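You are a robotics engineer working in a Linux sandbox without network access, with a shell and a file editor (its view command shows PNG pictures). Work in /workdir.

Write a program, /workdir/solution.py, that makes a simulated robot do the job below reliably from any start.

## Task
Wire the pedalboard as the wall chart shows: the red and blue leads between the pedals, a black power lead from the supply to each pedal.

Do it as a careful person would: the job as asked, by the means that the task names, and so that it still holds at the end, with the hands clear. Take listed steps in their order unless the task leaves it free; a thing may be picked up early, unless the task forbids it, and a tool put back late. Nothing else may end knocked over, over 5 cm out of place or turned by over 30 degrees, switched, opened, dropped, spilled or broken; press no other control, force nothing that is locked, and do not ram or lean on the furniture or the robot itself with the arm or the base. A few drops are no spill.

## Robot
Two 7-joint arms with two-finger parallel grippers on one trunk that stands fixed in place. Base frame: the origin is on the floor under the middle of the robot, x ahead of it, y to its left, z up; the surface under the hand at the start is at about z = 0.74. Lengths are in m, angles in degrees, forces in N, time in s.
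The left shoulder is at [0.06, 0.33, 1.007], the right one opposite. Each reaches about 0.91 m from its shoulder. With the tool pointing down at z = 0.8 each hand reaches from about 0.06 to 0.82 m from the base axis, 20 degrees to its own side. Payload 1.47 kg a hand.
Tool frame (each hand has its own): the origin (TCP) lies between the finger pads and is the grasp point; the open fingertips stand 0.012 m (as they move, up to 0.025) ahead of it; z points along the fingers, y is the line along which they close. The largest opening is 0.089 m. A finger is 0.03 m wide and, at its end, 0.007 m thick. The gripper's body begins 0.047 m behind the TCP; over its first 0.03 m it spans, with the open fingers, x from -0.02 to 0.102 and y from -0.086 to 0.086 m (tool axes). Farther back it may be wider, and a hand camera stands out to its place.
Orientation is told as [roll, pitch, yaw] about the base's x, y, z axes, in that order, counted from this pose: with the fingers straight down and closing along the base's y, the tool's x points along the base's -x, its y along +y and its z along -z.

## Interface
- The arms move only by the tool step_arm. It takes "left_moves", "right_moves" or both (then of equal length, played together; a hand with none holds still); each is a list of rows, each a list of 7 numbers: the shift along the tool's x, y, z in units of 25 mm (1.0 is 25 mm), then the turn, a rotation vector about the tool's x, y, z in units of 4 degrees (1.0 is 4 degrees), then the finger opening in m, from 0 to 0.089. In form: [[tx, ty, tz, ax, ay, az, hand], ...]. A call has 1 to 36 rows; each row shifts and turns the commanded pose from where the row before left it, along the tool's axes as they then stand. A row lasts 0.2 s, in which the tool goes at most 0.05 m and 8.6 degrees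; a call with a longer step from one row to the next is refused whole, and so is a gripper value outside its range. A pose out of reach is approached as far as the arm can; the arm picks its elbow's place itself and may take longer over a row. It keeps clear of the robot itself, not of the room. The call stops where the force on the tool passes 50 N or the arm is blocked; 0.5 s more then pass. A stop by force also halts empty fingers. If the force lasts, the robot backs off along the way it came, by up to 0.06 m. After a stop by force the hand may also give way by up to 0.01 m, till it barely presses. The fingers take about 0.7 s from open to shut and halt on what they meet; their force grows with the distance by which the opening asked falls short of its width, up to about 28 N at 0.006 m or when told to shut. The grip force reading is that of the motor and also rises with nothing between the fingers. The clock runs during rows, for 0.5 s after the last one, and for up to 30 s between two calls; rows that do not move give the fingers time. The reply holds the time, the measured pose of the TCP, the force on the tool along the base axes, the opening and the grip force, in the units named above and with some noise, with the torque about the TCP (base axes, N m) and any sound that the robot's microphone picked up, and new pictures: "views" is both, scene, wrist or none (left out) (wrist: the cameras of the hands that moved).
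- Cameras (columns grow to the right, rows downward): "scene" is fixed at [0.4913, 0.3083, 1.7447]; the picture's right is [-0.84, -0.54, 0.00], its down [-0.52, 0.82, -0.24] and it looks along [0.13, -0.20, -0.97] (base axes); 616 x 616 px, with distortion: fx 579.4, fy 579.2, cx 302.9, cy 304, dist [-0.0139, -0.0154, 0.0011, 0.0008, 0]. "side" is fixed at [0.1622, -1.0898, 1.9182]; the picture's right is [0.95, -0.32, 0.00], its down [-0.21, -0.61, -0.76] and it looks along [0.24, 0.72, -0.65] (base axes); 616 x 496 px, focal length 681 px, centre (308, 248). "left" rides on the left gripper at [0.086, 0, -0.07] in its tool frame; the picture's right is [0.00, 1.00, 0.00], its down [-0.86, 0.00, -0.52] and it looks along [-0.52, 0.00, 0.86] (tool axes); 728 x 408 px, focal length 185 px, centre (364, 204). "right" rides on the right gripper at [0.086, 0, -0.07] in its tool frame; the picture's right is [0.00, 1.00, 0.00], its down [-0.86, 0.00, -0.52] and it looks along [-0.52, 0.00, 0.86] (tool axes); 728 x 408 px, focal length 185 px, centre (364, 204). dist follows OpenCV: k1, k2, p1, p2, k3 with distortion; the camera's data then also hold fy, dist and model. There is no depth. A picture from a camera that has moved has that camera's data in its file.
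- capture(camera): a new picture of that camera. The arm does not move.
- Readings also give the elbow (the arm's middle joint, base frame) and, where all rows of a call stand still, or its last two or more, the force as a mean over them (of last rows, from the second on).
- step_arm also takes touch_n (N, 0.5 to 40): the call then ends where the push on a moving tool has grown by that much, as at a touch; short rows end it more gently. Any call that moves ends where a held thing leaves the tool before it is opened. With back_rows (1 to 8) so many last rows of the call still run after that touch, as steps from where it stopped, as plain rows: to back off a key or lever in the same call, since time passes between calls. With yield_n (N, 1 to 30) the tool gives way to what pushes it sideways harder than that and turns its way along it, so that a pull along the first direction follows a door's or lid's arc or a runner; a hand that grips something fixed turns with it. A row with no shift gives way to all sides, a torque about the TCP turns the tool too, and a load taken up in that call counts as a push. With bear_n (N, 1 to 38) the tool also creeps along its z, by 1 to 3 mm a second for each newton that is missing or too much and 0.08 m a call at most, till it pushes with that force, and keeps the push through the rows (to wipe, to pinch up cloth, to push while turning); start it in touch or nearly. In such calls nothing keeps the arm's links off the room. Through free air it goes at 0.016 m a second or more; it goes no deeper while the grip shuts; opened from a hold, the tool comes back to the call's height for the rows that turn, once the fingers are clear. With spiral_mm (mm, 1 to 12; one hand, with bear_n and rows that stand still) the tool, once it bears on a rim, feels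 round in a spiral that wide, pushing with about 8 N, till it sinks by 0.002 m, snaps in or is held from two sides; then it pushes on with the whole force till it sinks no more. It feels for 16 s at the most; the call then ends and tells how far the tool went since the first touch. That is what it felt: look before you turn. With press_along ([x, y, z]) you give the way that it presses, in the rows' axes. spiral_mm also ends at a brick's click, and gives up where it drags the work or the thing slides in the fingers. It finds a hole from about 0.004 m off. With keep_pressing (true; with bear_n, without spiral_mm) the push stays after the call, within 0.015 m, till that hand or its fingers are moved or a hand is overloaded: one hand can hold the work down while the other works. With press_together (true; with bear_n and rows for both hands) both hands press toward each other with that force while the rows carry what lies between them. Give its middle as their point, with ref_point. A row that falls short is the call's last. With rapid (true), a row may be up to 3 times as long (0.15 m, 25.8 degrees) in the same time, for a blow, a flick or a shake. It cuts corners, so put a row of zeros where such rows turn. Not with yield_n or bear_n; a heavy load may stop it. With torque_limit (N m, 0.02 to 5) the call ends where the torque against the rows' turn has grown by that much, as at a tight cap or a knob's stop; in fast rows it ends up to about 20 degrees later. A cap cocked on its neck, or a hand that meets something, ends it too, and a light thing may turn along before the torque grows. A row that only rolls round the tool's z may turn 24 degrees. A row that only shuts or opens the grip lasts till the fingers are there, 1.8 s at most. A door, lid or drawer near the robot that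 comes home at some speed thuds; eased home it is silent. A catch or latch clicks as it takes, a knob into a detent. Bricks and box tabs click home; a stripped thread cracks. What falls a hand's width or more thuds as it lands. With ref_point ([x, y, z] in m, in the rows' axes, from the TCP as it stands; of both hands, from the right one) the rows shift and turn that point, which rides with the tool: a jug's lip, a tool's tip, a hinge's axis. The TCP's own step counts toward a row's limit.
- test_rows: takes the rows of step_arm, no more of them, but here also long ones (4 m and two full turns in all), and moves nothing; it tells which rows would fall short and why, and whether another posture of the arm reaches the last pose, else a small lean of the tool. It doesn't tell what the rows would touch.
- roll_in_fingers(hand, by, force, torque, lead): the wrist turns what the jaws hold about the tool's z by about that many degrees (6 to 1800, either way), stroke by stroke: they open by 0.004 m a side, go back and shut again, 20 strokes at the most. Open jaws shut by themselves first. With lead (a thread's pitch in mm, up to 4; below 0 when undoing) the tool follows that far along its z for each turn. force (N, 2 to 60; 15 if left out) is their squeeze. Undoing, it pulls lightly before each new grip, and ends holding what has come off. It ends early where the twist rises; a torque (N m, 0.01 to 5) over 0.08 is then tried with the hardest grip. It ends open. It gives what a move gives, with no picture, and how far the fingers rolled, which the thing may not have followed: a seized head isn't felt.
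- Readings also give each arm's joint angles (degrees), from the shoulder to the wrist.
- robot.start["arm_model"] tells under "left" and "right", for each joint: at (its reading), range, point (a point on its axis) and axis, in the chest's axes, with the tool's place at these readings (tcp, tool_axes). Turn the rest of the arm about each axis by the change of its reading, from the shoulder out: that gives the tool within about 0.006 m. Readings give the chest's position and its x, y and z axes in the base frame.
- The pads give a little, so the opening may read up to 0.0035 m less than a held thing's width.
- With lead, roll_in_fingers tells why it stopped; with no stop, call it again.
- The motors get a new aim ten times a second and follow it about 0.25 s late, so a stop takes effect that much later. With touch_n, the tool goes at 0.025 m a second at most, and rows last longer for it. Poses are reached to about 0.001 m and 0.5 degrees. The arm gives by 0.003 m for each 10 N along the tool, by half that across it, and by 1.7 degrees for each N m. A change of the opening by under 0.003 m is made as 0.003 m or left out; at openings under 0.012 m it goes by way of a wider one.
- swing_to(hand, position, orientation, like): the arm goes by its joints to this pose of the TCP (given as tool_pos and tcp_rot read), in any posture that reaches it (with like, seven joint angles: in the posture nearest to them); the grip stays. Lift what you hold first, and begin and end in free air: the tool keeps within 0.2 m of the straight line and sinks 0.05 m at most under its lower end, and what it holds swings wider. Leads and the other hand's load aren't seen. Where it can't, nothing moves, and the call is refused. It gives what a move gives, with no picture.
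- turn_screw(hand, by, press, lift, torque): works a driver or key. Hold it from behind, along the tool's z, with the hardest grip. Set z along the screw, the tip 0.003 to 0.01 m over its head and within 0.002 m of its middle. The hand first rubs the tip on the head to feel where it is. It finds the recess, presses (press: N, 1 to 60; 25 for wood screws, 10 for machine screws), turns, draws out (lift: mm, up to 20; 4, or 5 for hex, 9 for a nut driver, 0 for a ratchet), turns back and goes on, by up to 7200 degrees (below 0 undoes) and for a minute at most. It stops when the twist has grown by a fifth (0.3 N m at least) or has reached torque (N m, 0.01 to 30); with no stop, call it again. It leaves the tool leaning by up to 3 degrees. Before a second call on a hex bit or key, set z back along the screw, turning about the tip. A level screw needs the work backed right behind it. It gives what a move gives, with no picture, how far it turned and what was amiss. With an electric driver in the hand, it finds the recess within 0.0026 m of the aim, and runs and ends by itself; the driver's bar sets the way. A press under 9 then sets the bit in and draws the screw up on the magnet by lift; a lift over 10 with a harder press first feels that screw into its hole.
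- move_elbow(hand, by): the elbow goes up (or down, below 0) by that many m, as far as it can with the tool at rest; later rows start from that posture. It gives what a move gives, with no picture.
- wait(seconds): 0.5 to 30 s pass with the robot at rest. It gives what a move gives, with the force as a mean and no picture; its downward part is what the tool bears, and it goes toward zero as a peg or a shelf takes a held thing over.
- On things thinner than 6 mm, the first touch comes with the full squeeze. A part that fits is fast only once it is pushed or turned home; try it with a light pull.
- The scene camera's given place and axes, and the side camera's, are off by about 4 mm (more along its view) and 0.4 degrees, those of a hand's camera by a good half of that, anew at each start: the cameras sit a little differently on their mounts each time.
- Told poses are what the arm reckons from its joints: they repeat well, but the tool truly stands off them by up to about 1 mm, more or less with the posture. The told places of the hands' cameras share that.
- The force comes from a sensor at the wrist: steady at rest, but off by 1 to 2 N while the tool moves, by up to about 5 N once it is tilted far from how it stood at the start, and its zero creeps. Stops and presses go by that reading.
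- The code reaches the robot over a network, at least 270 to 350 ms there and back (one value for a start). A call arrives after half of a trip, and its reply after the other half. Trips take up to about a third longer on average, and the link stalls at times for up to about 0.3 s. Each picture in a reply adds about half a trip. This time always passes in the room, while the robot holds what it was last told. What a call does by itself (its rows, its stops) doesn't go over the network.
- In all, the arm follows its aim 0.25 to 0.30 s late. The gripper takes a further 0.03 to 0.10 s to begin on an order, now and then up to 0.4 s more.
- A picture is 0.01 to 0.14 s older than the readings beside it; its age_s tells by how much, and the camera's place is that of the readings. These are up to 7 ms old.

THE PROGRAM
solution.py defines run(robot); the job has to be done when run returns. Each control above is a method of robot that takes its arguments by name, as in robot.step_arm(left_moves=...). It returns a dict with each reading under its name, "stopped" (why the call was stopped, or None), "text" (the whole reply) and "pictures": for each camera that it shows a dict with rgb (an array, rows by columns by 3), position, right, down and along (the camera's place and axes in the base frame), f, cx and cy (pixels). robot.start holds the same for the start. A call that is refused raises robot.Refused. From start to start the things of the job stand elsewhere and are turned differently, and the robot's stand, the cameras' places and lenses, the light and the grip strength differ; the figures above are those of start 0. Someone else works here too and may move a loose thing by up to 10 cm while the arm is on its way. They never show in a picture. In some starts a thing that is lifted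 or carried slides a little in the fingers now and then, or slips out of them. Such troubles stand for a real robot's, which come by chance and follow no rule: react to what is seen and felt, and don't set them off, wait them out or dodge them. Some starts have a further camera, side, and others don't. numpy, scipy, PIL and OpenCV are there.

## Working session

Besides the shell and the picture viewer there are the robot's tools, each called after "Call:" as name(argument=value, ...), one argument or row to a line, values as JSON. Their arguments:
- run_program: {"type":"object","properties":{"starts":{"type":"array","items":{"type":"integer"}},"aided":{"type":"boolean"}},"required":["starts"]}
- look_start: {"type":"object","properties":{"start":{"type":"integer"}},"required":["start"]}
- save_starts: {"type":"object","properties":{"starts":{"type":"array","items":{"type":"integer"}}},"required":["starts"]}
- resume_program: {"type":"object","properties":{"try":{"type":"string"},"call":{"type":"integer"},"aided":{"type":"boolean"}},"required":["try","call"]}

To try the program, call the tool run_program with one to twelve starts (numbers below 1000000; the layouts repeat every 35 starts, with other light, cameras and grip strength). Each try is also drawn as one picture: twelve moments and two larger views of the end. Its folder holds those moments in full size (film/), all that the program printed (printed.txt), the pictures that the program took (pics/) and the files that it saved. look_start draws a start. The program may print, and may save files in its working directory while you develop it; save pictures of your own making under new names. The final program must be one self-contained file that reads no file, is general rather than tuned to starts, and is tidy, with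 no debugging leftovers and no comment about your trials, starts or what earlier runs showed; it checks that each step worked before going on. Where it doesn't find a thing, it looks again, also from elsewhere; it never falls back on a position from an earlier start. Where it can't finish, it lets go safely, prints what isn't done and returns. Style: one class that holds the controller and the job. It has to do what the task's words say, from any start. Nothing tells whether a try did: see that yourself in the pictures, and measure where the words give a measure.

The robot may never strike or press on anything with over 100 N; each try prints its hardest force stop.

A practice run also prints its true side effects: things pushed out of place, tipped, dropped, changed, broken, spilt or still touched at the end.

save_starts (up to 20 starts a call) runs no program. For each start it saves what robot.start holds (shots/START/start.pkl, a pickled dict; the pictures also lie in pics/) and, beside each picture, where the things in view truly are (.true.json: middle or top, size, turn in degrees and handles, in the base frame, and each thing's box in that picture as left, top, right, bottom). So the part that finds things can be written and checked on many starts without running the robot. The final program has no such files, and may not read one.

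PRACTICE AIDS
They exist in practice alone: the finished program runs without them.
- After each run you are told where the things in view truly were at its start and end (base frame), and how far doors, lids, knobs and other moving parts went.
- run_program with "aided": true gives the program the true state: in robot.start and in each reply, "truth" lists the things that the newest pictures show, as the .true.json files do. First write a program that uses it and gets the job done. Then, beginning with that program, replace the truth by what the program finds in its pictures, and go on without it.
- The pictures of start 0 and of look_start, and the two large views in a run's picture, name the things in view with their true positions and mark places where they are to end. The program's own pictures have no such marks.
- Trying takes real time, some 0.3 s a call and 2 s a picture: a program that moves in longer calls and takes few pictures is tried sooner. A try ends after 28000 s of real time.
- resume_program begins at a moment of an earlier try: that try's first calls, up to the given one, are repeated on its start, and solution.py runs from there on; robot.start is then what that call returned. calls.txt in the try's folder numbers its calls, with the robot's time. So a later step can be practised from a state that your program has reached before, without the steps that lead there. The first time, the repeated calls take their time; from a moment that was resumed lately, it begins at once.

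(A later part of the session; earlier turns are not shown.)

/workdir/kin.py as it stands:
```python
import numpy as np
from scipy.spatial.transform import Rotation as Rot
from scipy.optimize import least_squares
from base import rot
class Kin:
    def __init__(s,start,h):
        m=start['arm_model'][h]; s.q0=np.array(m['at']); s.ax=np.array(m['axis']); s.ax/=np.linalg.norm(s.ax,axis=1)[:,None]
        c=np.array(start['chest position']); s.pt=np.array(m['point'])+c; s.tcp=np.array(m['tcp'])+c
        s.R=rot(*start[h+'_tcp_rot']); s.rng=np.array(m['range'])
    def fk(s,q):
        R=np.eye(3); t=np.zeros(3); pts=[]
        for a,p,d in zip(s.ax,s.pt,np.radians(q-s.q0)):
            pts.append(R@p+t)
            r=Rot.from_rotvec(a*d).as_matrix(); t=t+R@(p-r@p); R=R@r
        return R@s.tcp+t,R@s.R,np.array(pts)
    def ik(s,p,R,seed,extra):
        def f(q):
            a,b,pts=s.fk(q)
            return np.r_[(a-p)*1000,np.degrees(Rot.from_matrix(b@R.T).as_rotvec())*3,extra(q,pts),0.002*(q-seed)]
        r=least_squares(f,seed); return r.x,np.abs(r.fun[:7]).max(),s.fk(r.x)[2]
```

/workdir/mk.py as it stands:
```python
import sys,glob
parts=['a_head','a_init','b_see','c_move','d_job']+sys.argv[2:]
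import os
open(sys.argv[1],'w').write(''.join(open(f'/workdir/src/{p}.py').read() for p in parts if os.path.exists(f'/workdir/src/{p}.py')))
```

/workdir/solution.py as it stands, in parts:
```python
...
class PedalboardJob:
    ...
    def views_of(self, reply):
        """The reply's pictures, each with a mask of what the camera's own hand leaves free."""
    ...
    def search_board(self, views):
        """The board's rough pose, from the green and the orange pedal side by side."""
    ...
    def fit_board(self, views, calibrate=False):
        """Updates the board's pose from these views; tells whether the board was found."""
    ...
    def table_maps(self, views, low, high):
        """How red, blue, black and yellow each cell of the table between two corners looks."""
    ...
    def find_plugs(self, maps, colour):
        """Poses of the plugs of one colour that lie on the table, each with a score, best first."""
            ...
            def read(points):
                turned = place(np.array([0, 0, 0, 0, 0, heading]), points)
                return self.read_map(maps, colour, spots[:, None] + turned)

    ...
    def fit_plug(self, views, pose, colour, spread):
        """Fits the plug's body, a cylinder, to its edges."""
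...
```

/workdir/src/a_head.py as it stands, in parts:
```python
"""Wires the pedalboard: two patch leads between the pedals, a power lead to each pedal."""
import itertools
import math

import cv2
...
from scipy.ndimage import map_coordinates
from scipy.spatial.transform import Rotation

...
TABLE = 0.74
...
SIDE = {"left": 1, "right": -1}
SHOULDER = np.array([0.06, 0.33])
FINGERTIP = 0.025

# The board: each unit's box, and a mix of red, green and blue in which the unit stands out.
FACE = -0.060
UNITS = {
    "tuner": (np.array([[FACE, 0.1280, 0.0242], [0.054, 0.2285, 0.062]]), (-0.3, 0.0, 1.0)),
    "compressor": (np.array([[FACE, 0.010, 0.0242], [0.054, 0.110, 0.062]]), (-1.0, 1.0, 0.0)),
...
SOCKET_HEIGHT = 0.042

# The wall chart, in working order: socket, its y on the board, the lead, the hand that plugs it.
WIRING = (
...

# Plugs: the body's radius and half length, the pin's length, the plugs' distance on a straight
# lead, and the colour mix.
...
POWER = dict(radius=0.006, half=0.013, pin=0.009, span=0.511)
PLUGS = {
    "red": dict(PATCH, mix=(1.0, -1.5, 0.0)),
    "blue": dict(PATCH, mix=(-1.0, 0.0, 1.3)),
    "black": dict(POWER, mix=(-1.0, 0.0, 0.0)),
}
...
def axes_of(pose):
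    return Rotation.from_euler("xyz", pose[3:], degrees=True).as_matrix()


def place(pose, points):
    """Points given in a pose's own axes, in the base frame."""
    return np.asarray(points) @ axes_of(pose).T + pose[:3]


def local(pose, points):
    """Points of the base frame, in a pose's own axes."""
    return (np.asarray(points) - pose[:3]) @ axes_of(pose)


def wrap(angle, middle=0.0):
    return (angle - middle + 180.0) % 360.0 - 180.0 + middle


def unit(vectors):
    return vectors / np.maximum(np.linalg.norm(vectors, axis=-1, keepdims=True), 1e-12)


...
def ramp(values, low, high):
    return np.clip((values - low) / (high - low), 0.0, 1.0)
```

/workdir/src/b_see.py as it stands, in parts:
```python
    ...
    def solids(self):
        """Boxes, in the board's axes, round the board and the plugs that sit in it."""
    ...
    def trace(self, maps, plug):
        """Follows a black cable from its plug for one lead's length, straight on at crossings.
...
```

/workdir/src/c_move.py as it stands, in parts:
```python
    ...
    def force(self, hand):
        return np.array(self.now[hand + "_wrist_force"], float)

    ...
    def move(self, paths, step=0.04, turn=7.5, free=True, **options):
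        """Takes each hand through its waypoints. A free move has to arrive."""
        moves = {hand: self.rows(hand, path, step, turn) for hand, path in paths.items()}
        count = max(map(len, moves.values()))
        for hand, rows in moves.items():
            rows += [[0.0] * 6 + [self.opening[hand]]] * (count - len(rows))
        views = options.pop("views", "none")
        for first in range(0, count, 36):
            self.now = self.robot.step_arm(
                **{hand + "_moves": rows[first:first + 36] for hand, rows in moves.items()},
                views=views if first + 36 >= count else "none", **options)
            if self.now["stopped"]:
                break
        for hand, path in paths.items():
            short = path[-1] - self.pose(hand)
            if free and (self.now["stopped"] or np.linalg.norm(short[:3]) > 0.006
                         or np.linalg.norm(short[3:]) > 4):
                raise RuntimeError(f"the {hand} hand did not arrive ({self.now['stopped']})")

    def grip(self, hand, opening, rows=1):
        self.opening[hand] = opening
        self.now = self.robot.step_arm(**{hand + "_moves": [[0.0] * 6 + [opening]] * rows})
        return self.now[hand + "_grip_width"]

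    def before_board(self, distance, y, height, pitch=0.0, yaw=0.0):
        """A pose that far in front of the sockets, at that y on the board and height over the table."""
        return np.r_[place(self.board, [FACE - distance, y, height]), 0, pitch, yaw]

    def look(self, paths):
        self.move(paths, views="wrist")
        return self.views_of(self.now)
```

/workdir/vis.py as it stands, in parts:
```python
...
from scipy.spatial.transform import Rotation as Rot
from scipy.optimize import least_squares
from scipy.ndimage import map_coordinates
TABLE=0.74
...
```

```bash
cd /workdir && python - <<'E'
s=open('src/a_head.py').read()
s=s.replace('''import itertools
import math
''','''import collections
import itertools
import math
''').replace('''from scipy.spatial''','''from scipy.optimize import least_squares
from scipy.spatial''')
a=s.index("# The wall chart"); b=s.index("# Plugs:")
s=s[:a]+'''# The wall chart, one lead a line in working order. A socket has its y on the board, the colour
# of its lead and the hand that plugs it.
Socket = collections.namedtuple("Socket", "name y colour hand")
WIRING = (
    (Socket("compressor IN", 0.0931, "red", "left"), Socket("tuner OUT", 0.1453, "red", "left")),
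    (Socket("overdrive IN", -0.025, "blue", "left"), Socket("compressor OUT", 0.0269, "blue", "left")),
    (Socket("supply 3", -0.2164, "black", "right"), Socket("tuner 9V", 0.1785, "black", "left")),
    (Socket("supply 2", -0.182, "black", "right"), Socket("compressor 9V", 0.06, "black", "left")),
    (Socket("supply 1", -0.1477, "black", "right"), Socket("overdrive 9V", -0.058, "black", "left")),
)

'''+s[b:]
s=s.replace('''FINGERTIP = 0.025
''','''FINGERTIP = 0.025
FINGER_FLANK = ((0.0, 0.007), (0.012, 0.01), (0.025, 0.013), (0.046, 0.018), (0.054, 0.025),
                (0.061, 0.032), (0.075, 0.04))   # height over the tip, thickness there
STIFFNESS = 2500.0
AJAR, WIDE = 0.024, 0.089
''')
s+='''

def shifted(pose, ahead=0.0, left=0.0, up=0.0):
    """The pose moved along its own axes."""
    return np.r_[place(pose, [ahead, left, up]), pose[3:]]


class Setback(Exception):
    """A step did not work; the job goes on from a new look at the table."""
'''
open('src/a_head.py','w').write(s)

s=open('src/c_move.py').read()
s=s.replace("RuntimeError","Setback")
a=s.index("    def before_board")
s=s[:a]+'''    def look(self, paths):
        self.move(paths, views="wrist")
        return self.views_of(self.now)

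    def before_board(self, distance, y, height, pitch=0.0, yaw=0.0):
        """A pose that far in front of the sockets, at that y on the board and height over the table."""
        return np.r_[place(self.board, [FACE - distance, y, height]), 0, pitch, yaw]

    def swing_left_arm(self, pose, elbow_y):
        """Brings the left hand to a pose with its elbow at that y, in from the wall."""
        model = self.robot.start["arm_model"]["left"]
        chest, axes = np.array(self.robot.start["chest position"]), unit(np.array(model["axis"]))
        resting = axes_of(np.r_[0, 0, 0, self.robot.start["left_tcp_rot"]])
        usual = np.array([40, 25, -40, 100, 20, 70, pose[5] - 180])

        def misses(angles):
            turn, shift, joints = np.eye(3), chest, []
            for axis, point, change in zip(axes, np.array(model["point"]), angles - model["at"]):
                joints.append(turn @ point + shift)
                step = Rotation.from_rotvec(axis * np.radians(change)).as_matrix()
                turn, shift = turn @ step, shift + turn @ (point - step @ point)
            twist = Rotation.from_matrix(turn @ resting @ axes_of(pose).T).as_rotvec()
            return np.r_[1000 * (turn @ model["tcp"] + shift - pose[:3]), 200 * twist,
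                         300 * (joints[3][1] - elbow_y), 0.01 * (angles - usual)]

        posture = least_squares(misses, usual, bounds=(np.array(model["range"]) + [4, -4]).T).x
        self.swing("left", pose, posture.tolist())

    def swing(self, hand, pose, like):
        self.now = self.robot.swing_to(hand=hand, position=pose[:3].tolist(),
                                       orientation=wrap(pose[3:]).tolist(), like=like)
        if self.now["stopped"]:
            raise Setback(f"the {hand} arm was stopped ({self.now['stopped']})")

'''
open('src/c_move.py','w').write(s)
E
cat > src/a_init.py <<'E'


class PedalboardJob:
    def __init__(self, robot):
        self.robot = robot
        self.now = robot.start
        self.opening = dict.fromkeys(SIDE, WIDE)
        self.mounts = {hand: np.zeros(6) for hand in SIDE}
        self.board = None
        self.seated = set()
        self.other_end = None    # where the second plug of the black lead in work lay
        self.grasp = None        # the hand's place in the axes of the plug that it holds
        self.way_back = []       # the poses that this plug has been carried through
        self.setbacks = 0        # since the last plug went home

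E
cat > src/d_job.py <<'E'
    # ------------------------------------------------------------------ looking round

    def lookouts(self):
        """Where the hands look over the table from; other places after each setback."""
        back, left = ((0, 0), (0.05, -0.06), (-0.02, -0.03), (0.09, 0))[self.setbacks % 4]
        y = min(0.16, 0.3 - self.board[1])
        return {"left": [self.before_board(0.085 + back, y + left, 0.185, 15, 30)],
                "right": [self.before_board(0.085 + back, -0.24 + left, 0.185, 15, -5)]}

    def overlooks(self):
        """Where the hands look straight down on the sockets from."""
        return {"left": [self.before_board(0.05, 0.1, 0.17, 20, 180)],
                "right": [self.before_board(0.05, -0.18, 0.17, 20, -180)]}

    def get_ready(self):
        """Finds the board, and the hand cameras' mounting errors from two opposite views of it."""
        self.board = self.search_board(self.views_of(self.now))
        paths = {}
        for hand, side in SIDE.items():
            yaw = self.pose(hand)[5]
            paths[hand] = [np.array([0.46, 0.2 * side, 1.02, 0, 0, yaw + 45 * np.sign(180 * side - yaw)])]
        self.move(paths)
        goals = self.overlooks()
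        self.swing_left_arm(goals["left"][0], 0.21)
        self.swing("right", goals["right"][0], [60, 28, -35, 101, 9, 38, 24])
        views = self.look(goals) + self.look(self.lookouts())
        if not self.fit_board(views, calibrate=True):
            raise Setback("the board was not found")

    def survey(self):
        """Maps of the table in front of the board."""
        self.opening = dict.fromkeys(SIDE, WIDE)
        goals = self.lookouts()
        views = self.look(goals)
        if self.now["left_elbow"][1] > 0.285:
            self.swing_left_arm(goals["left"][0], 0.265)
        if not self.fit_board(views):
            raise Setback("the board was not found")
        return self.table_maps(views, (self.board[0] - 0.45, -0.5), (self.board[0] + 0.05, 0.56))

    # ------------------------------------------------------------------ choosing a plug

    def choose_patch_plug(self, maps, socket, partner):
        plugs = [plug for plug in self.find_plugs(maps, socket.colour) if plug[1] > 0.3]
        if partner in self.seated:
            anchor = self.before_board(0.015, partner.y, 0)
            plugs = [plug for plug, _ in plugs if math.dist(plug[:2], anchor[:2]) < 0.23][:1]
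        else:
            plugs = [plug for plug, score in plugs[:2] if score > 0.6 * plugs[0][1]]
            plugs.sort(key=lambda plug: (self.clear_roll(plug, socket) is None, wrap(plug[5], 160)))
        if not plugs:
            raise Setback(f"no loose {socket.colour} plug is in sight")
        return plugs[0]

    def choose_power_plug(self, maps, socket, partner):
        found = self.find_plugs(maps, "black")
        if not found:
            raise Setback("no loose black plug is in sight")
        plugs = np.array([plug for plug, _ in found])
        ends, cables = map(np.array, zip(*(self.trace(maps, plug) for plug in plugs)))
        merit = np.array([score for _, score in found]) + cables
        leads_to = ramp(np.linalg.norm(ends[:, None] - plugs[:, :2], axis=2), 0.05, 0.02)
        leads_to *= 1 - np.eye(len(plugs))
        if partner in self.seated:
            anchor = self.before_board(0.02, partner.y, 0)[:2]
            merit += ramp(np.linalg.norm(ends - anchor, axis=1), 0.15, 0.05)
            merit -= 0.5 * ((leads_to + leads_to.T) * (merit > 1.3)).max(1)
            merit -= 3 * (np.linalg.norm(plugs[:, :2] - anchor, axis=1) > POWER["span"] + 0.03)
            if self.other_end is not None:
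                merit += 0.7 * ramp(np.linalg.norm(plugs[:, :2] - self.other_end, axis=1), 0.04, 0.01)
            return plugs[merit.argmax()]
        pairs = np.minimum(merit[:, None] + merit + 0.7 * (leads_to + leads_to.T), 4.0)
        pairs += plugs[:, :1] + plugs[:, 0]
        apart = np.linalg.norm(plugs[:, None, :2] - plugs[:, :2], axis=2)
        pairs -= 3 * ((apart < 0.05) | (apart > POWER["span"] + 0.03))
        pair = np.unravel_index(pairs.argmax(), pairs.shape)
        first, second = sorted(plugs[list(pair)], key=lambda plug: -SIDE[socket.hand] * plug[1])
        self.other_end = second[:2]
        return first

    # ------------------------------------------------------------------ picking up

    def hand_over(self, plug, colour):
        """The hand's pose for a grip on the plug's body, the fingertips just off the table."""
        lean = (AJAR / 2 + 0.007) * abs(math.sin(math.radians(plug[3])))
        gap = 0.0035 if self.setbacks % 2 else 0.0015
        return shifted(plug, -0.0045, 0, FINGERTIP - PLUGS[colour]["radius"] + max(gap, 0.0008 + lean))

    def clear_roll(self, plug, socket):
        """The least roll round the plug with which the fingers stay off the board, if any."""
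        flanks = np.array([(x, side * (AJAR / 2 + thick), height - FINGERTIP) for side in (1, -1)
                           for x in (-0.015, 0, 0.015) for height, thick in FINGER_FLANK])
        boxes = self.solids()
        for roll in (0, 4, -4, 8, -8, 12, -12):
            hand = self.hand_over(np.r_[plug[:3], roll, plug[4:]], socket.colour)
            points = local(self.board, place(hand, flanks))[:, None]
            if np.maximum(boxes[:, 0] - points, points - boxes[:, 1]).max(2).min() > 0.003:
                return roll
        return None

    def measure_plug(self, plug, socket):
        """Looks at the plug from close by, from its side if the wall leaves room and from behind."""
        hand, side, colour = socket.hand, SIDE[socket.hand], socket.colour
        self.opening[hand] = AJAR
        yaw = side * np.clip(wrap(side * plug[5], 155), 0, 310)
        stands = [(0.02, 0, yaw)]
        if plug[1] < 0.33:
            stands.insert(0, (0.05, -10, yaw + side * (-70 if side * yaw > 80 else 70)))
        views = []
        for back, pitch, heading in stands:
            pose = shifted(np.r_[plug[:2], TABLE + 0.115, 0, 0, heading], -back) + [0, 0, 0, 0, pitch, 0]
            paths = {hand: [pose]}
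            if hand == "left" and not views:
                paths["right"] = [np.array([0.42, -0.38, 1.0, 0, 0, -20])]
            views += [view for view in self.look(paths) if view["name"] == hand]
        maps = self.table_maps(views[-1:], plug[:2] - 0.09, plug[:2] + 0.09)
        for seen, score in self.find_plugs(maps, colour):
            ahead, left, _ = local(plug, seen[:3])
            if score > 0.35 and abs(ahead) < 0.03 and abs(left) < 0.015 and abs(wrap(seen[5] - plug[5])) < 40:
                break
        else:
            raise Setback(f"the {colour} plug is no longer there")
        seen[5] = wrap(seen[5], yaw)
        flat, _, share = self.fit_plug(views[-1:], seen, colour, (0.005, 0.005, 0, 0, 0, 10))
        if len(views) > 1:
            raised, _, agreed = self.fit_plug(views, flat, colour, (0.005, 0.005, 0.004, 0, 8, 10))
            self.note("fits", flat, share, raised, agreed)
            if agreed > 0.6 and (raised[2] > flat[2] + 0.002 or abs(raised[4]) > 2.5):
                rest = flat[2] + PLUGS[colour]["half"] * abs(math.sin(math.radians(raised[4])))
                return np.r_[raised[:2], max(raised[2], rest), raised[3:]]
        if share < 0.4:
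            raise Setback(f"the {colour} plug's outline is unclear")
        return flat

    def pick_up(self, plug, socket):
        hand, colour = socket.hand, socket.colour
        plug = self.measure_plug(plug, socket)
        plug[3] = self.clear_roll(plug, socket) or 0
        goal = self.hand_over(plug, colour)
        self.move({hand: [shifted(goal, up=0.07), shifted(goal, up=0.016)]}, step=0.025)
        self.move({hand: [goal]}, step=0.002, free=False, touch_n=4)
        if local(goal, self.pose(hand)[:3])[2] > 0.003:
            raise Setback(f"the fingers landed on something beside the {colour} plug")
        width = self.grip(hand, 0.0)
        self.note("grasp", plug, width)
        if not -0.0015 < width - 2 * PLUGS[colour]["radius"] < 0.001:
            raise Setback(f"the grip on the {colour} plug is {1000 * width:.1f} mm wide")
        self.grasp = local(plug, self.pose(hand)[:3]) * [1, 0, 1]
        self.way_back = [plug]
        return plug

    # ------------------------------------------------------------------ plugging in

    def at_socket(self, socket, depth, height=SOCKET_HEIGHT):
        """A plug's pose with its tip that deep in the socket.

        It is rolled so that the hand leans away from the wall, or toward a far shoulder."""
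        plug, side = PLUGS[socket.colour], SIDE[socket.hand]
        pose = self.before_board(plug["half"] + plug["pin"] - depth, socket.y, height, 0, self.board[5])
        x, y = self.before_board(0.02, socket.y, 0)[:2]
        pose[3] = -side * np.clip(500 * (math.dist((x, side * y), SHOULDER) - 0.67), 0, 20)
        against_wall = 130 * (y - 0.26) - 0.8 * pose[5]
        if socket.hand == "left" and against_wall > 0:
            pose[3] = min(against_wall, 18)
        return pose

    def carry(self, socket, poses, **options):
        """Takes the held plug through these poses, and checks that it is still there."""
        self.move({socket.hand: [shifted(pose, *self.grasp) for pose in poses]}, **options)
        if self.now[socket.hand + "_grip_width"] < 2 * PLUGS[socket.colour]["radius"] - 0.003:
            self.way_back = []
            raise Setback(f"the {socket.colour} plug slipped out of the fingers")

    def bring_over(self, plug, socket, partner):
        """Carries the plug to a spot over and before its socket, and checks the board from there."""
        ready = self.at_socket(socket, -0.015, 0.085)
        lifted = shifted(plug, -0.025, 0, 0.08)
        path = [shifted(plug, up=0.02), lifted]
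        if socket.colour != "black" and partner not in self.seated:
            path += [shifted(ready, -0.085) + [0, 0, 0.115, 0, 0, 0]]
        elif socket.colour != "black":
            path[1] = shifted(plug, -0.01, 0, 0.05)
            for distance, aside, yaw in ((0.195, 0, 180), (0.18, 0.055, 135), (0.145, 0.095, 90),
                                         (0.1, 0.1, 45)):
                if yaw < plug[5] - 20:
                    path.append(self.before_board(distance, partner.y + aside, 0.065, 0, yaw + ready[5]))
        self.way_back += path
        self.carry(socket, path + [ready], step=0.03, views="wrist")
        for _ in range(2):
            if not self.fit_board(self.views_of(self.now)):
                break
            before, ready = ready, self.at_socket(socket, -0.015, 0.085)
            self.note("refit", self.board, ready - before, self.fit_quality)
            if math.dist(before[:3], ready[:3]) < 0.015:
                self.way_back.append(ready)
                return
            self.carry(socket, [ready], step=0.03, views="wrist")
        raise Setback("the board was not found")

    def feel(self, socket):
        """How deep the tip is by the hand's pose, and how hard it is pushed back."""
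        mouth = self.at_socket(socket, 0)
        depth = local(shifted(mouth, *self.grasp), self.pose(socket.hand)[:3])[0]
        return depth, -self.force(socket.hand) @ axes_of(mouth)[:, 0]

    def nudge(self, hand, ahead, step=0.012, **options):
        self.move({hand: [shifted(self.pose(hand), ahead)]}, step=step, free=False, **options)

    def insert(self, socket):
        hand, pin = socket.hand, PLUGS[socket.colour]["pin"]
        self.carry(socket, [self.at_socket(socket, -0.012), self.at_socket(socket, -0.004)], step=0.015)
        self.way_back.append(self.at_socket(socket, -0.015))
        _, idle = self.feel(socket)
        self.carry(socket, [self.at_socket(socket, 0.0035)], step=0.0015, free=False, touch_n=5)
        depth, push = self.feel(socket)
        self.note("probe", depth, push - idle)
        if push - idle > 3 or depth < 0.002:
            self.now = self.robot.step_arm(**{hand + "_moves": [[0.0] * 7] * 3}, bear_n=6, spiral_mm=6,
                                           press_along=[-1, 0, 0])
            first, (depth, push) = depth, self.feel(socket)
            self.note("spiral", depth, push - idle)
            if depth < first + 0.0015:
                raise Setback(f"the plug did not find {socket.name}")
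        if pin > 0.02:
            self.nudge(hand, pin - 0.012 - depth, step=0.003, touch_n=7)
            depth, push = self.feel(socket)
            self.note("slide", depth, push - idle)
        for extra in (0.003, 0.005, 0.007):
            if "snap" in self.now["text"]:
                break
            self.nudge(hand, pin + extra - depth - max(push - idle, 0) / STIFFNESS)
            depth, push = self.feel(socket)
            self.note("push", depth, push - idle)
        if "snap" not in self.now["text"]:
            raise Setback(f"the plug did not snap into {socket.name}")
        self.nudge(hand, -max(push - idle, 0) / STIFFNESS)
        self.seated.add(socket)
        self.way_back = []

    def let_go(self, socket):
        """Lays a plug that is still held back on the table, opens the fingers and lifts the hand."""
        hand = socket.hand
        if self.way_back:
            rest, path, self.way_back = self.way_back[0], self.way_back[:0:-1], []
            for poses, options in ((path, dict(step=0.02)), ([rest], dict(step=0.003, touch_n=4))):
                self.move({hand: [shifted(pose, *self.grasp) for pose in poses]}, free=False, **options)
        if self.opening[hand] == 0:
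            self.grip(hand, 0.021)
        here = self.pose(hand)
        if here[2] < TABLE + 0.11:
            self.move({hand: [shifted(here, -0.003, 0, TABLE + 0.125 - here[2])]}, step=0.02, free=False)

    # ------------------------------------------------------------------ the job

    def connect(self, socket, partner):
        """Plugs one end of a lead into a socket; partner is the socket for its other end."""
        choose = self.choose_power_plug if socket.colour == "black" else self.choose_patch_plug
        plug = choose(self.survey(), socket, partner)
        self.note("chosen", plug)
        try:
            self.bring_over(self.pick_up(plug, socket), socket, partner)
            self.insert(socket)
        finally:
            self.let_go(socket)

    def work(self):
        self.get_ready()
        for lead in WIRING:
            for socket, partner in (lead, lead[::-1]):
                self.setbacks = 0
                while socket not in self.seated and self.setbacks < 4:
                    self.note("socket", socket.name)
                    try:
                        self.connect(socket, partner)
                    except (Setback, self.robot.Refused) as setback:
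                        print(f"{socket.name}: {setback}")
                        self.setbacks += 1
        self.setbacks = 0
        self.survey()
        self.look(self.overlooks())
        print("seated", len(self.seated), self.now["time_s"])

E
cat > src/dev1.py <<'E'
    def note(self, *what):
        def short(v):
            if isinstance(v, np.ndarray) and len(v) == 6:
                return "[" + " ".join("%.1f" % x for x in v * [1e3, 1e3, 1e3, 1, 1, 1]) + "]"
            return "%.4f" % v if isinstance(v, float) else str(v)
        with open("notes.txt", "a") as f:
            f.write("%d t=%.0f " % (self.robot.count, self.now["time_s"]) + " ".join(map(short, what)) + "\n")


class Logged:
    def __init__(self, robot):
        self.inner, self.start, self.Refused, self.count = robot, robot.start, robot.Refused, 0
        self.write("start", {}, robot.start)

    def write(self, name, args, reply):
        import json
        entry = {k: v for k, v in reply.items() if k != "pictures"}
        entry.update(call=name, n=self.count, args=args, pics=list(reply.get("pictures", {})))
        with open("log.jsonl", "a") as f:
            f.write(json.dumps(entry, default=lambda v: np.asarray(v).tolist()) + "\n")

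    def __getattr__(self, name):
        def call(**args):
            reply = getattr(self.inner, name)(**args)
            self.count += 1
            self.write(name, args, reply)
            return reply
        return call


def run(robot):
    PedalboardJob(Logged(robot)).work()
E
python mk.py solution.py dev1 && python -c "import solution"
```

```text
(no output)
```

Call:
run_program(
  starts=[70,8,13,24],
  aided=true,
)

```text
start 70: the program crashed; ended at 620 s after 210 calls; force stops 17, the hardest at 76 N; side effects: power lead a on the floor; power lead b on the floor; picture: runs/012_start70/film.png
truly, at the start (base frame, m): red patch lead middle [0.576, 0.281, 0.744]; red patch plug middle [0.593, 0.387, 0.747], turned -11.0 degrees; red patch plug middle [0.56, 0.174, 0.747], turned -14.0 degrees; blue patch lead middle [0.627, -0.052, 0.744]; blue patch plug middle [0.627, 0.056, 0.747], turned -2.0 degrees; blue patch plug middle [0.626, -0.16, 0.747], turned -6.0 degrees; power lead middle [0.536, 0.075, 0.742]; power plug middle [0.524, 0.33, 0.746], turned 2.0 degrees; power plug middle [0.546, -0.181, 0.746], turned -178.0 degrees; power lead middle [0.448, 0.054, 0.742]; power plug middle [0.46, 0.309, 0.746], turned -3.0 degrees; power plug middle [0.434, -0.202, 0.746], turned 177.0 degrees; power lead middle [0.397, 0.131, 0.742]; power plug middle [0.392, 0.387, 0.746], turned 1.0 degrees; power plug middle [0.399, -0.124, 0.746], turned -179.0 degrees; polishing cloth middle [0.597, -0.315, 0.752], its own corners [[0.548, -0.215, 0.742], [0.492, -0.39, 0.741], [0.696, -0.408, 0.741], [0.689, -0.222, 0.741]], 44% lying open
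truly, at the end (base frame, m): red patch lead middle [0.416, 0.248, 0.763]; red patch plug middle [0.333, 0.286, 0.712], turned 29.0 degrees; red patch plug middle [0.519, 0.25, 0.782], turned -76.0 degrees; blue patch lead middle [0.488, 0.091, 0.784]; blue patch plug middle [0.562, 0.086, 0.782], turned -75.0 degrees; blue patch plug middle [0.541, 0.134, 0.782], turned -76.0 degrees; power lead middle [0.51, 0.074, 0.749]; power plug middle [0.47, 0.32, 0.746], turned 14.0 degrees; power plug middle [0.605, -0.1, 0.782], turned -75.0 degrees; power lead middle [0.447, 0.206, 0.752]; power plug middle [0.449, 0.326, 0.746], turned -155.0 degrees; power plug middle [0.502, 0.28, 0.782], turned -61.0 degrees; power lead middle [0.307, -0.178, 0.004]; power plug middle [0.358, -0.427, 0.006], turned -166.0 degrees; power plug middle [0.318, 0.072, 0.006], turned -15.0 degrees; pedalboard middle [0.622, 0.126, 0.778], turned -75.0 degrees
force on the tool passed its limit at 64 N (the readings are from after the stop) (hand on the other arm); the commanded pose is now the measured one)
supply 1: the left hand did not arrive (stopped in row 3 (left hand): the force on the tool passed its limit at 71 N (the readings are from after the stop) (hand on the other arm); the commanded pose is now the measured one)
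supply 1: the left hand did not arrive (stopped in row 3 (left hand): the force on the tool passed its limit at 58 N (the readings are from after the stop) (hand on the other arm); the commanded pose is now the measured one)
overdrive 9V: the left hand did not arrive (stopped in row 3 (left hand): the force on the tool passed its limit at 72 N (the readings are from after the stop) (hand on the other arm); the commanded pose is now the measured one)
overdrive 9V: the left hand did not arrive (stopped in row 3 (left hand): the force on the tool passed its limit at 63 N (the readings are from after the stop) (hand on the other arm); the commanded pose is now the measured one)
overdrive 9V: the left hand did not arrive (stopped in row 3 (left hand): the force on the tool passed its limit at 57 N (the readings are from after the stop) (hand on the other arm); the commanded pose is now the measured one)
overdrive 9V: the left hand did not arrive (stopped in row 3 (right hand): the force on the tool passed its limit at 72 N (the readings are from after the stop) (hand on the other arm); the commanded pose is now the measured one)
Traceback (most recent call last):
  File "solution.py", line 815, in run
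    PedalboardJob(Logged(robot)).work()
    ~~~~~~~~~~~~~~~~~~~~~~~~~~~~~~~~~^^
  File "solution.py", line 780, in work
    self.survey()
    ~~~~~~~~~~~^^
  File "solution.py", line 535, in survey
    views = self.look(goals)
  File "solution.py", line 469, in look
    self.move(paths, views="wrist")
    ~~~~~~~~~^^^^^^^^^^^^^^^^^^^^^^
  File "solution.py", line 461, in move
    raise Setback(f"the {hand} hand did not arrive ({self.now['stopped']})")
<run_path>.Setback: the left hand did not arrive (stopped in row 3 (left hand): the force on the tool passed its limit at 74 N (the readings are from after the stop) (hand on the other arm); the commanded pose is now the measured one)

start 8: the program ran to its end; ended at 398 s after 152 calls; force stops 0; side effects: pressed on right wall with the arm or base; picture: runs/012_start8/film.png
truly, at the start (base frame, m): red patch lead middle [0.486, 0.32, 0.744]; red patch plug middle [0.475, 0.428, 0.747], turned 3.0 degrees; red patch plug middle [0.496, 0.213, 0.747], turned 0.0 degrees; blue patch lead middle [0.467, -0.032, 0.744]; blue patch plug middle [0.467, 0.076, 0.747], turned -2.0 degrees; blue patch plug middle [0.468, -0.14, 0.747], turned -6.0 degrees; power lead middle [0.479, 0.068, 0.742]; power plug middle [0.443, 0.321, 0.746], turned 8.0 degrees; power plug middle [0.512, -0.186, 0.746], turned -172.0 degrees; power lead middle [0.411, 0.1, 0.742]; power plug middle [0.405, 0.356, 0.746], turned 1.0 degrees; power plug middle [0.414, -0.156, 0.746], turned -179.0 degrees; power lead middle [0.339, 0.105, 0.742]; power plug middle [0.367, 0.359, 0.746], turned -7.0 degrees; power plug middle [0.309, -0.149, 0.746], turned 173.0 degrees; polishing cloth middle [0.497, -0.315, 0.752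], its own corners [[0.448, -0.215, 0.742], [0.392, -0.39, 0.741], [0.596, -0.408, 0.741], [0.589, -0.222, 0.741]], 44% lying open
truly, at the end (base frame, m): red patch lead middle [0.421, 0.207, 0.765]; red patch plug middle [0.524, 0.228, 0.782], turned 85.0 degrees; red patch plug middle [0.323, 0.166, 0.748], turned -155.0 degrees; blue patch lead middle [0.429, -0.021, 0.744]; blue patch plug middle [0.457, 0.083, 0.747], turned -13.0 degrees; blue patch plug middle [0.397, -0.124, 0.747], turned 163.0 degrees; power lead middle [0.462, 0.116, 0.754]; power plug middle [0.523, 0.313, 0.782], turned -92.0 degrees; power plug middle [0.528, -0.081, 0.782], turned -84.0 degrees; power lead middle [0.379, 0.08, 0.751]; power plug middle [0.525, 0.195, 0.782], turned -90.0 degrees; power plug middle [0.373, -0.154, 0.746], turned -174.0 degrees; power lead middle [0.376, 0.123, 0.752]; power plug middle [0.366, 0.36, 0.746], turned -10.0 degrees; power plug middle [0.527, -0.013, 0.783], turned -82.0 degrees; pedalboard middle [0.602, 0.134, 0.778], turned -89.0 degrees
d not arrive (stopped in row 2 (left hand): the arm was blocked (forearm on something outside); the commanded pose is now the measured one)
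overdrive IN: the left hand did not arrive (stopped in row 2 (left hand): the arm was blocked (forearm on something outside); the commanded pose is now the measured one)
overdrive IN: the left hand did not arrive (stopped in row 3 (left hand): the arm was blocked (forearm on something outside); the commanded pose is now the measured one)
overdrive IN: the left hand did not arrive (stopped in row 2 (left hand): the arm was blocked (forearm on something outside); the commanded pose is now the measured one)
compressor OUT: the left hand did not arrive (stopped in row 2 (left hand): the arm was blocked (forearm on something outside); the commanded pose is now the measured one)
compressor OUT: the left hand did not arrive (stopped in row 2 (left hand): the arm was blocked (forearm on something outside); the commanded pose is now the measured one)
compressor OUT: the left hand did not arrive (stopped in row 14 (left hand): the arm was blocked (forearm on something outside); the commanded pose is now the measured one)
compressor OUT: the left hand did not arrive (stopped in row 6 (left hand): the arm was blocked (forearm on something outside); the commanded pose is now the measured one)
supply 3: the left hand did not arrive (stopped in row 3 (left hand): the arm was blocked (forearm on something outside); the commanded pose is now the measured one)
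supply 3: the left hand did not arrive (stopped in row 2 (left hand): the arm was blocked (forearm on something outside); the commanded pose is now the measured one)
supply 2: the fingers landed on something beside the black plug
supply 2: the fingers landed on something beside the black plug
supply 2: the fingers landed on something beside the black plug
supply 2: the fingers landed on something beside the black plug
overdrive 9V: the black plug is no longer there
overdrive 9V: the left hand did not arrive (stopped in row 6 (left hand): the arm was blocked (forearm on something outside); the commanded pose is now the measured one)
overdrive 9V: the left hand did not arrive (stopped in row 3 (left hand): the arm was blocked (forearm on something outside); the commanded pose is now the measured one)
overdrive 9V: the left hand did not arrive (stopped in row 2 (left hand): the arm was blocked (forearm on something outside); the commanded pose is now the measured one)
seated 4 397.6

start 13: the program ran to its end; ended at 520 s after 192 calls; force stops 0; side effects: none; picture: runs/012_start13/film.png
truly, at the start (base frame, m): red patch lead middle [0.537, 0.347, 0.744]; red patch plug middle [0.559, 0.452, 0.747], turned -14.0 degrees; red patch plug middle [0.514, 0.241, 0.747], turned -20.0 degrees; blue patch lead middle [0.546, -0.028, 0.744]; blue patch plug middle [0.567, 0.078, 0.747], turned -13.0 degrees; blue patch plug middle [0.526, -0.134, 0.747], turned -16.0 degrees; power lead middle [0.476, 0.137, 0.742]; power plug middle [0.475, 0.39, 0.746], turned 5.0 degrees; power plug middle [0.468, -0.116, 0.746], turned 179.0 degrees; power lead middle [0.484, 0.202, 0.743]; power plug middle [0.439, 0.454, 0.746], turned 7.0 degrees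; power plug middle [0.5, -0.049, 0.746], turned 167.0 degrees; power lead middle [0.387, 0.12, 0.742]; power plug middle [0.375, 0.376, 0.746], turned 3.0 degrees; power plug middle [0.397, -0.135, 0.746], turned -177.0 degrees; polishing cloth middle [0.548, -0.265, 0.752], its own corners [[0.498, -0.165, 0.742], [0.442, -0.339, 0.741], [0.646, -0.358, 0.741], [0.639, -0.172, 0.741]], 44% lying open
truly, at the end (base frame, m): red patch lead middle [0.542, 0.209, 0.761]; red patch plug middle [0.633, 0.239, 0.782], turned -87.0 degrees; red patch plug middle [0.449, 0.161, 0.747], turned -73.0 degrees; blue patch lead middle [0.515, 0.133, 0.767]; blue patch plug middle [0.62, 0.122, 0.782], turned 84.0 degrees; blue patch plug middle [0.409, 0.144, 0.751], turned -101.0 degrees; power lead middle [0.5, 0.155, 0.749]; power plug middle [0.637, 0.325, 0.782], turned 82.0 degrees; power plug middle [0.463, -0.091, 0.746], turned 2.0 degrees; power lead middle [0.493, 0.113, 0.755]; power plug middle [0.623, 0.207, 0.782], turned -94.0 degrees; power plug middle [0.595, -0.033, 0.782], turned 85.0 degrees; power lead middle [0.48, 0.086, 0.762]; power plug middle [0.61, 0.09, 0.782], turned -99.0 degrees; power plug middle [0.599, 0.001, 0.782], turned 63.0 degrees; pedalboard middle [0.691, 0.137, 0.778], turned -97.0 degrees
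tuner OUT: the plug did not snap into tuner OUT
tuner OUT: the plug did not snap into tuner OUT
tuner OUT: the red plug's outline is unclear
tuner OUT: the red plug's outline is unclear
overdrive IN: the plug did not snap into overdrive IN
compressor OUT: the blue plug's outline is unclear
compressor OUT: the blue plug's outline is unclear
compressor OUT: the blue plug's outline is unclear
compressor OUT: the left hand did not arrive (stopped in row 15 (left hand): the arm was blocked (forearm on something outside); the commanded pose is now the measured one)
supply 3: the left hand did not arrive (stopped in row 5 (left hand): the arm was blocked (forearm on something outside); the commanded pose is now the measured one)
supply 3: the left hand did not arrive (stopped in row 3 (left hand): the arm was blocked (forearm on something outside); the commanded pose is now the measured one)
supply 3: the left hand did not arrive (stopped in row 2 (left hand): the arm was blocked; the commanded pose is now the measured one)
supply 3: the left hand did not arrive (stopped in row 2 (left hand): the arm was blocked (forearm on something outside); the commanded pose is now the measured one)
tuner 9V: the left hand did not arrive (stopped in row 2 (left hand): the arm was blocked (forearm on something outside); the commanded pose is now the measured one)
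overdrive 9V: the black plug's outline is unclear
seated 7 519.5

start 24: the program crashed; ended at 569 s after 203 calls; force stops 2, the hardest at 63 N; side effects: pedalboard was pushed out of place; pressed on right wall with the arm or base; picture: runs/012_start24/film.png
truly, at the start (base frame, m): red patch lead middle [0.615, 0.314, 0.744]; red patch plug middle [0.622, 0.422, 0.747], turned -6.0 degrees; red patch plug middle [0.609, 0.206, 0.747], turned -9.0 degrees; blue patch lead middle [0.634, -0.013, 0.744]; blue patch plug middle [0.63, 0.095, 0.747], turned 0.0 degrees; blue patch plug middle [0.637, -0.121, 0.747], turned -3.0 degrees; power lead middle [0.577, 0.097, 0.742]; power plug middle [0.575, 0.353, 0.746], turned 0.0 degrees; power plug middle [0.577, -0.159, 0.746], turned -180.0 degrees; power lead middle [0.534, 0.113, 0.742]; power plug middle [0.535, 0.369, 0.746], turned -1.0 degrees; power plug middle [0.53, -0.143, 0.746], turned 179.0 degrees; power lead middle [0.486, 0.036, 0.742]; power plug middle [0.514, 0.29, 0.746], turned -7.0 degrees; power plug middle [0.455, -0.218, 0.746], turned 173.0 degrees
truly, at the end (base frame, m): red patch lead middle [0.438, 0.257, 0.782]; red patch plug middle [0.509, 0.276, 0.787], turned -55.0 degrees; red patch plug middle [0.475, 0.317, 0.788], turned 123.0 degrees; blue patch lead middle [0.497, 0.16, 0.779]; blue patch plug middle [0.572, 0.177, 0.785], turned 111.0 degrees; blue patch plug middle [0.533, 0.214, 0.787], turned -58.0 degrees; power lead middle [0.548, 0.092, 0.743]; power plug middle [0.574, 0.346, 0.746], turned -10.0 degrees; power plug middle [0.573, -0.158, 0.746], turned -160.0 degrees; power lead middle [0.531, 0.113, 0.742]; power plug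 middle [0.535, 0.368, 0.746], turned 0.0 degrees; power plug middle [0.53, -0.143, 0.746], turned -178.0 degrees; power lead middle [0.465, 0.047, 0.743]; power plug middle [0.508, 0.298, 0.746], turned -10.0 degrees; power plug middle [0.447, -0.207, 0.746], turned 179.0 degrees; pedalboard middle [0.617, 0.232, 0.782], turned -58.0 degrees
clear
compressor OUT: the board was not found
compressor OUT: the left hand did not arrive (stopped in row 3 (left hand): the arm was blocked (forearm on something outside); the commanded pose is now the measured one)
supply 3: the board was not found
supply 3: the plug did not snap into supply 3
supply 3: the board was not found
supply 3: the plug did not snap into supply 3
tuner 9V: the black plug is no longer there
tuner 9V: the left hand did not arrive (stopped in row 4 (left hand): the force on the tool passed its limit at 50 N (the readings are from after the stop); the commanded pose is now the measured one)
tuner 9V: the board was not found
tuner 9V: the left hand did not arrive (stopped in row 3 (left hand): the arm was blocked (forearm on something outside); the commanded pose is now the measured one)
supply 2: the board was not found
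supply 2: the plug did not snap into supply 2
supply 2: the board was not found
supply 2: the board was not found
compressor 9V: the board was not found
compressor 9V: the board was not found
compressor 9V: the board was not found
compressor 9V: the left hand did not arrive (None)
supply 1: the left hand did not arrive (stopped in row 12 (right hand): the force on the tool passed its limit at 63 N (the readings are from after the stop) (hand on the other arm); the commanded pose is now the measured one)
supply 1: the right hand did not arrive (None)
supply 1: the board was not found
supply 1: the left hand did not arrive (stopped in row 4 (left hand): the arm was blocked (forearm on something outside); the commanded pose is now the measured one)
overdrive 9V: the board was not found
overdrive 9V: the black plug's outline is unclear
overdrive 9V: the right hand did not arrive (None)
overdrive 9V: the left hand did not arrive (stopped in row 3 (left hand): the arm was blocked (forearm on something outside); the commanded pose is now the measured one)
Traceback (most recent call last):
  File "solution.py", line 815, in run
    PedalboardJob(Logged(robot)).work()
    ~~~~~~~~~~~~~~~~~~~~~~~~~~~~~~~~~^^
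  File "solution.py", line 780, in work
    self.survey()
    ~~~~~~~~~~~^^
  File "solution.py", line 539, in survey
    raise Setback("the board was not found")
<run_path>.Setback: the board was not found
```

```bash
cd /workdir && cat > lg.py <<'E'
import json,sys,glob,numpy as np
from kin import Kin
def L(run,s): return [json.loads(l) for l in open(f'/workdir/runs/{run:03d}_start{s}/log.jsonl')]
def show(run,s,a,b,hand='left'):
    G=L(run,s); K=Kin(G[0],'left')
    N={}
    for l in open(f'/workdir/runs/{run:03d}_start{s}/notes.txt'): N.setdefault(int(l.split()[0]),[]).append(l.split(None,2)[2].strip())
    for e in G:
        if a<=e['n']<=b:
            h=hand
            q=np.array(e['left_joint angles']); p=K.fk(q)[2]
            ar=e['args']; nr=len(ar.get('left_moves',ar.get('right_moves',[])))
            print(e['n'],'%.0f'%e['time_s'],e['call'][:5],nr,''.join(k[0].upper() for k in ar if 'moves' in k),np.round(np.array(e[h+'_tool_pos'])*1e3).astype(int).tolist(),np.round(e[h+'_tcp_rot']).astype(int).tolist(),'F',np.round(e[h+'_wrist_force']).astype(int).tolist(),
              *(('J7 %d e %d c %d'%(q[6],e['left_elbow'][1]*1e3,(0.83*e['left_elbow'][1]+0.17*p[5,1])*1e3),) if h=='left' else ()),(e['stopped'] or '')[15:75],'SNAP' if 'snap' in e['text'] else '')
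            for n in N.get(e['n'],[]): print('      ',n[:170])
if __name__=='__main__': show(int(sys.argv[1]),int(sys.argv[2]),int(sys.argv[3]),int(sys.argv[4]),*sys.argv[5:])
E
python lg.py 12 8 0 42
```

```text
0 0 start 0  [394, 361, 1103] [0, 0, 0] F [0, 0, 0] J7 164 e 257 c 271  
1 3 step_ 7 LR [460, 199, 1020] [0, 0, -45] F [0, 0, 0] J7 146 e 291 c 278  
2 7 swing 0  [487, 241, 910] [0, 20, -180] F [0, 0, 0] J7 -12 e 220 c 220  
3 12 swing 0  [487, 241, 910] [0, 20, -180] F [0, 0, 0] J7 -12 e 220 c 220  
4 13 step_ 1 LR [487, 239, 910] [0, 20, 180] F [1, 0, 0] J7 -11 e 217 c 218  
5 19 step_ 24 LR [454, 301, 925] [0, 15, 30] F [0, 0, 0] J7 -154 e 326 c 326  
       socket compressor IN
6 21 step_ 1 LR [450, 294, 925] [0, 15, 30] F [0, 0, 0] J7 -153 e 324 c 323  
7 25 swing 0  [451, 294, 925] [0, 15, 30] F [0, 0, 0] J7 -163 e 265 c 272  
       chosen [477.8 418.0 747.0 0.0 0.0 90.0]
8 28 step_ 9 LR [478, 398, 854] [0, 0, 90] F [0, 0, 0] J7 -126 e 210 c 234  
9 30 step_ 5 L [477, 420, 782] [0, 0, 94] F [0, 0, 0] J7 -131 e 213 c 239  
10 33 step_ 8 L [477, 420, 767] [0, 0, 95] F [0, 0, 0] J7 -132 e 214 c 239  
11 34 step_ 1 L [476, 420, 767] [0, 0, 95] F [0, 0, 0] J7 -132 e 214 c 239  
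       grasp [476.0 424.5 747.0 0.0 0.0 94.6] 0.0141
12 40 step_ 22 L [472, 227, 845] [0, 0, 1] F [0, 0, 0] J7 -162 e 325 c 312  
       refit [599.1 136.3 740.0 0.0 0.0 0.8] [0.9 -0.5 0.0 0.0 0.0 0.3] (57, 0.4523809523809524)
13 42 step_ 4 L [485, 229, 802] [0, 0, 1] F [0, -1, 0] J7 -151 e 360 c 343  
14 44 step_ 5 L [492, 227, 802] [0, 0, 1] F [0, 0, 0] J7 -150 e 369 c 351  
       probe 0.0033 -0.0103
15 46 step_ 5 L [505, 228, 802] [0, 0, 1] F [-4, 1, 2] J7 -149 e 375 c 356  
       slide 0.0170 3.4745
16 47 step_ 2 L [514, 227, 802] [1, 1, 1] F [-2, 4, 0] J7 -147 e 377 c 357 2 (left hand): the arm was blocked (forearm on something out 
       push 0.0252 2.0319
17 48 step_ 1 L [515, 228, 803] [2, 1, 1] F [-17, 2, 3] J7 -147 e 377 c 358  
       push 0.0265 17.0583
18 50 step_ 1 L [517, 228, 802] [2, 1, 1] F [-2, 4, 2] J7 -146 e 377 c 357 1 (left hand): the arm was blocked (forearm on something out 
       push 0.0285 2.3215
19 51 step_ 31 L [517, 228, 802] [2, 1, 1] F [4, -1, -6] J7 -146 e 376 c 357 2 (left hand): the arm was blocked (forearm on something out 
20 52 step_ 36 L [517, 228, 802] [2, 1, 1] F [2, 0, -5] J7 -146 e 377 c 357 1 (left hand): the force on the tool changed by as much as w 
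21 54 step_ 1 L [517, 226, 803] [2, 1, 1] F [0, -1, 0] J7 -146 e 377 c 356  
22 56 step_ 4 L [514, 225, 865] [2, 1, 1] F [1, 0, 0] J7 -153 e 358 c 340  
       socket compressor IN
23 58 step_ 6 LR [403, 234, 925] [0, 15, 30] F [0, 0, 0] J7 -155 e 266 c 265  
       chosen [514.3 233.5 747.0 0.0 0.0 0.0]
24 62 step_ 7 LR [497, 188, 855] [0, -10, 70] F [0, 0, 0] J7 -64 e 361 c 333  
25 64 step_ 10 L [496, 203, 856] [0, -6, 42] F [0, 0, 0] J7 -97 e 378 c 353 6 (left hand): the arm was blocked (forearm on something out 
       socket compressor IN
26 66 step_ 7 LR [495, 204, 856] [0, -6, 42] F [0, 1, 0] J7 -97 e 378 c 353 2 (left hand): the arm was blocked (forearm on something out 
       socket compressor IN
27 67 step_ 8 LR [482, 213, 864] [0, -5, 41] F [0, 0, 0] J7 -103 e 376 c 354 2 (left hand): the arm was blocked; the commanded pose is no 
       socket tuner OUT
28 70 step_ 7 LR [480, 213, 866] [0, -4, 40] F [0, 0, 0] J7 -107 e 365 c 343 2 (left hand): the arm was blocked (forearm on something out 
       socket tuner OUT
29 72 step_ 6 LR [467, 215, 874] [1, -2, 38] F [1, 0, 0] J7 -113 e 365 c 344 2 (left hand): the arm was blocked (forearm on something out 
       socket tuner OUT
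30 74 step_ 6 LR [469, 224, 882] [1, 0, 36] F [0, 1, -1] J7 -116 e 375 c 355 2 (left hand): the arm was blocked (forearm on something out 
       socket tuner OUT
31 76 step_ 6 LR [465, 221, 884] [2, 0, 35] F [0, 0, 0] J7 -118 e 365 c 345 2 (left hand): the arm was blocked (forearm on something out 
       socket overdrive IN
32 78 step_ 6 LR [463, 230, 888] [2, 1, 34] F [0, -1, 0] J7 -120 e 376 c 355 2 (left hand): the arm was blocked (forearm on something out 
       socket overdrive IN
33 80 step_ 4 LR [459, 230, 889] [3, 1, 33] F [1, 0, 0] J7 -121 e 366 c 346 2 (left hand): the arm was blocked (forearm on something out 
       socket overdrive IN
34 82 step_ 5 LR [468, 252, 912] [1, 9, 31] F [0, 0, 0] J7 -133 e 374 c 359 3 (left hand): the arm was blocked (forearm on something out 
       socket overdrive IN
35 84 step_ 5 LR [465, 250, 913] [2, 8, 30] F [0, 0, 0] J7 -134 e 364 c 350 2 (left hand): the arm was blocked (forearm on something out 
       socket compressor OUT
36 87 step_ 4 LR [461, 261, 916] [2, 9, 30] F [0, -1, 0] J7 -136 e 367 c 353 2 (left hand): the arm was blocked (forearm on something out 
       socket compressor OUT
37 90 step_ 3 LR [446, 253, 913] [4, 9, 30] F [0, 0, 0] J7 -135 e 361 c 347 2 (left hand): the arm was blocked (forearm on something out 
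       socket compressor OUT
38 92 step_ 3 LR [472, 264, 925] [0, 15, 30] F [0, 0, 0] J7 -155 e 292 c 292  
39 94 swing 0  [472, 264, 925] [0, 15, 30] F [0, 0, 0] J7 -156 e 284 c 284  
       chosen [465.9 70.0 747.0 0.0 0.0 90.0]
40 97 step_ 7 LR [418, 53, 854] [0, -10, 20] F [0, 0, 0] J7 -114 e 267 c 237  
41 101 step_ 10 L [467, 51, 855] [0, 0, 90] F [0, 0, 0] J7 -72 e 194 c 173  
       fits [467.9 66.3 747.0 0.0 0.0 88.5] 0.7500 [467.9 65.8 747.1 0.0 -0.3 89.6] 0.5938
42 103 step_ 4 L [468, 61, 782] [0, 0, 89] F [0, 0, 0] J7 -82 e 160 c 145  
```

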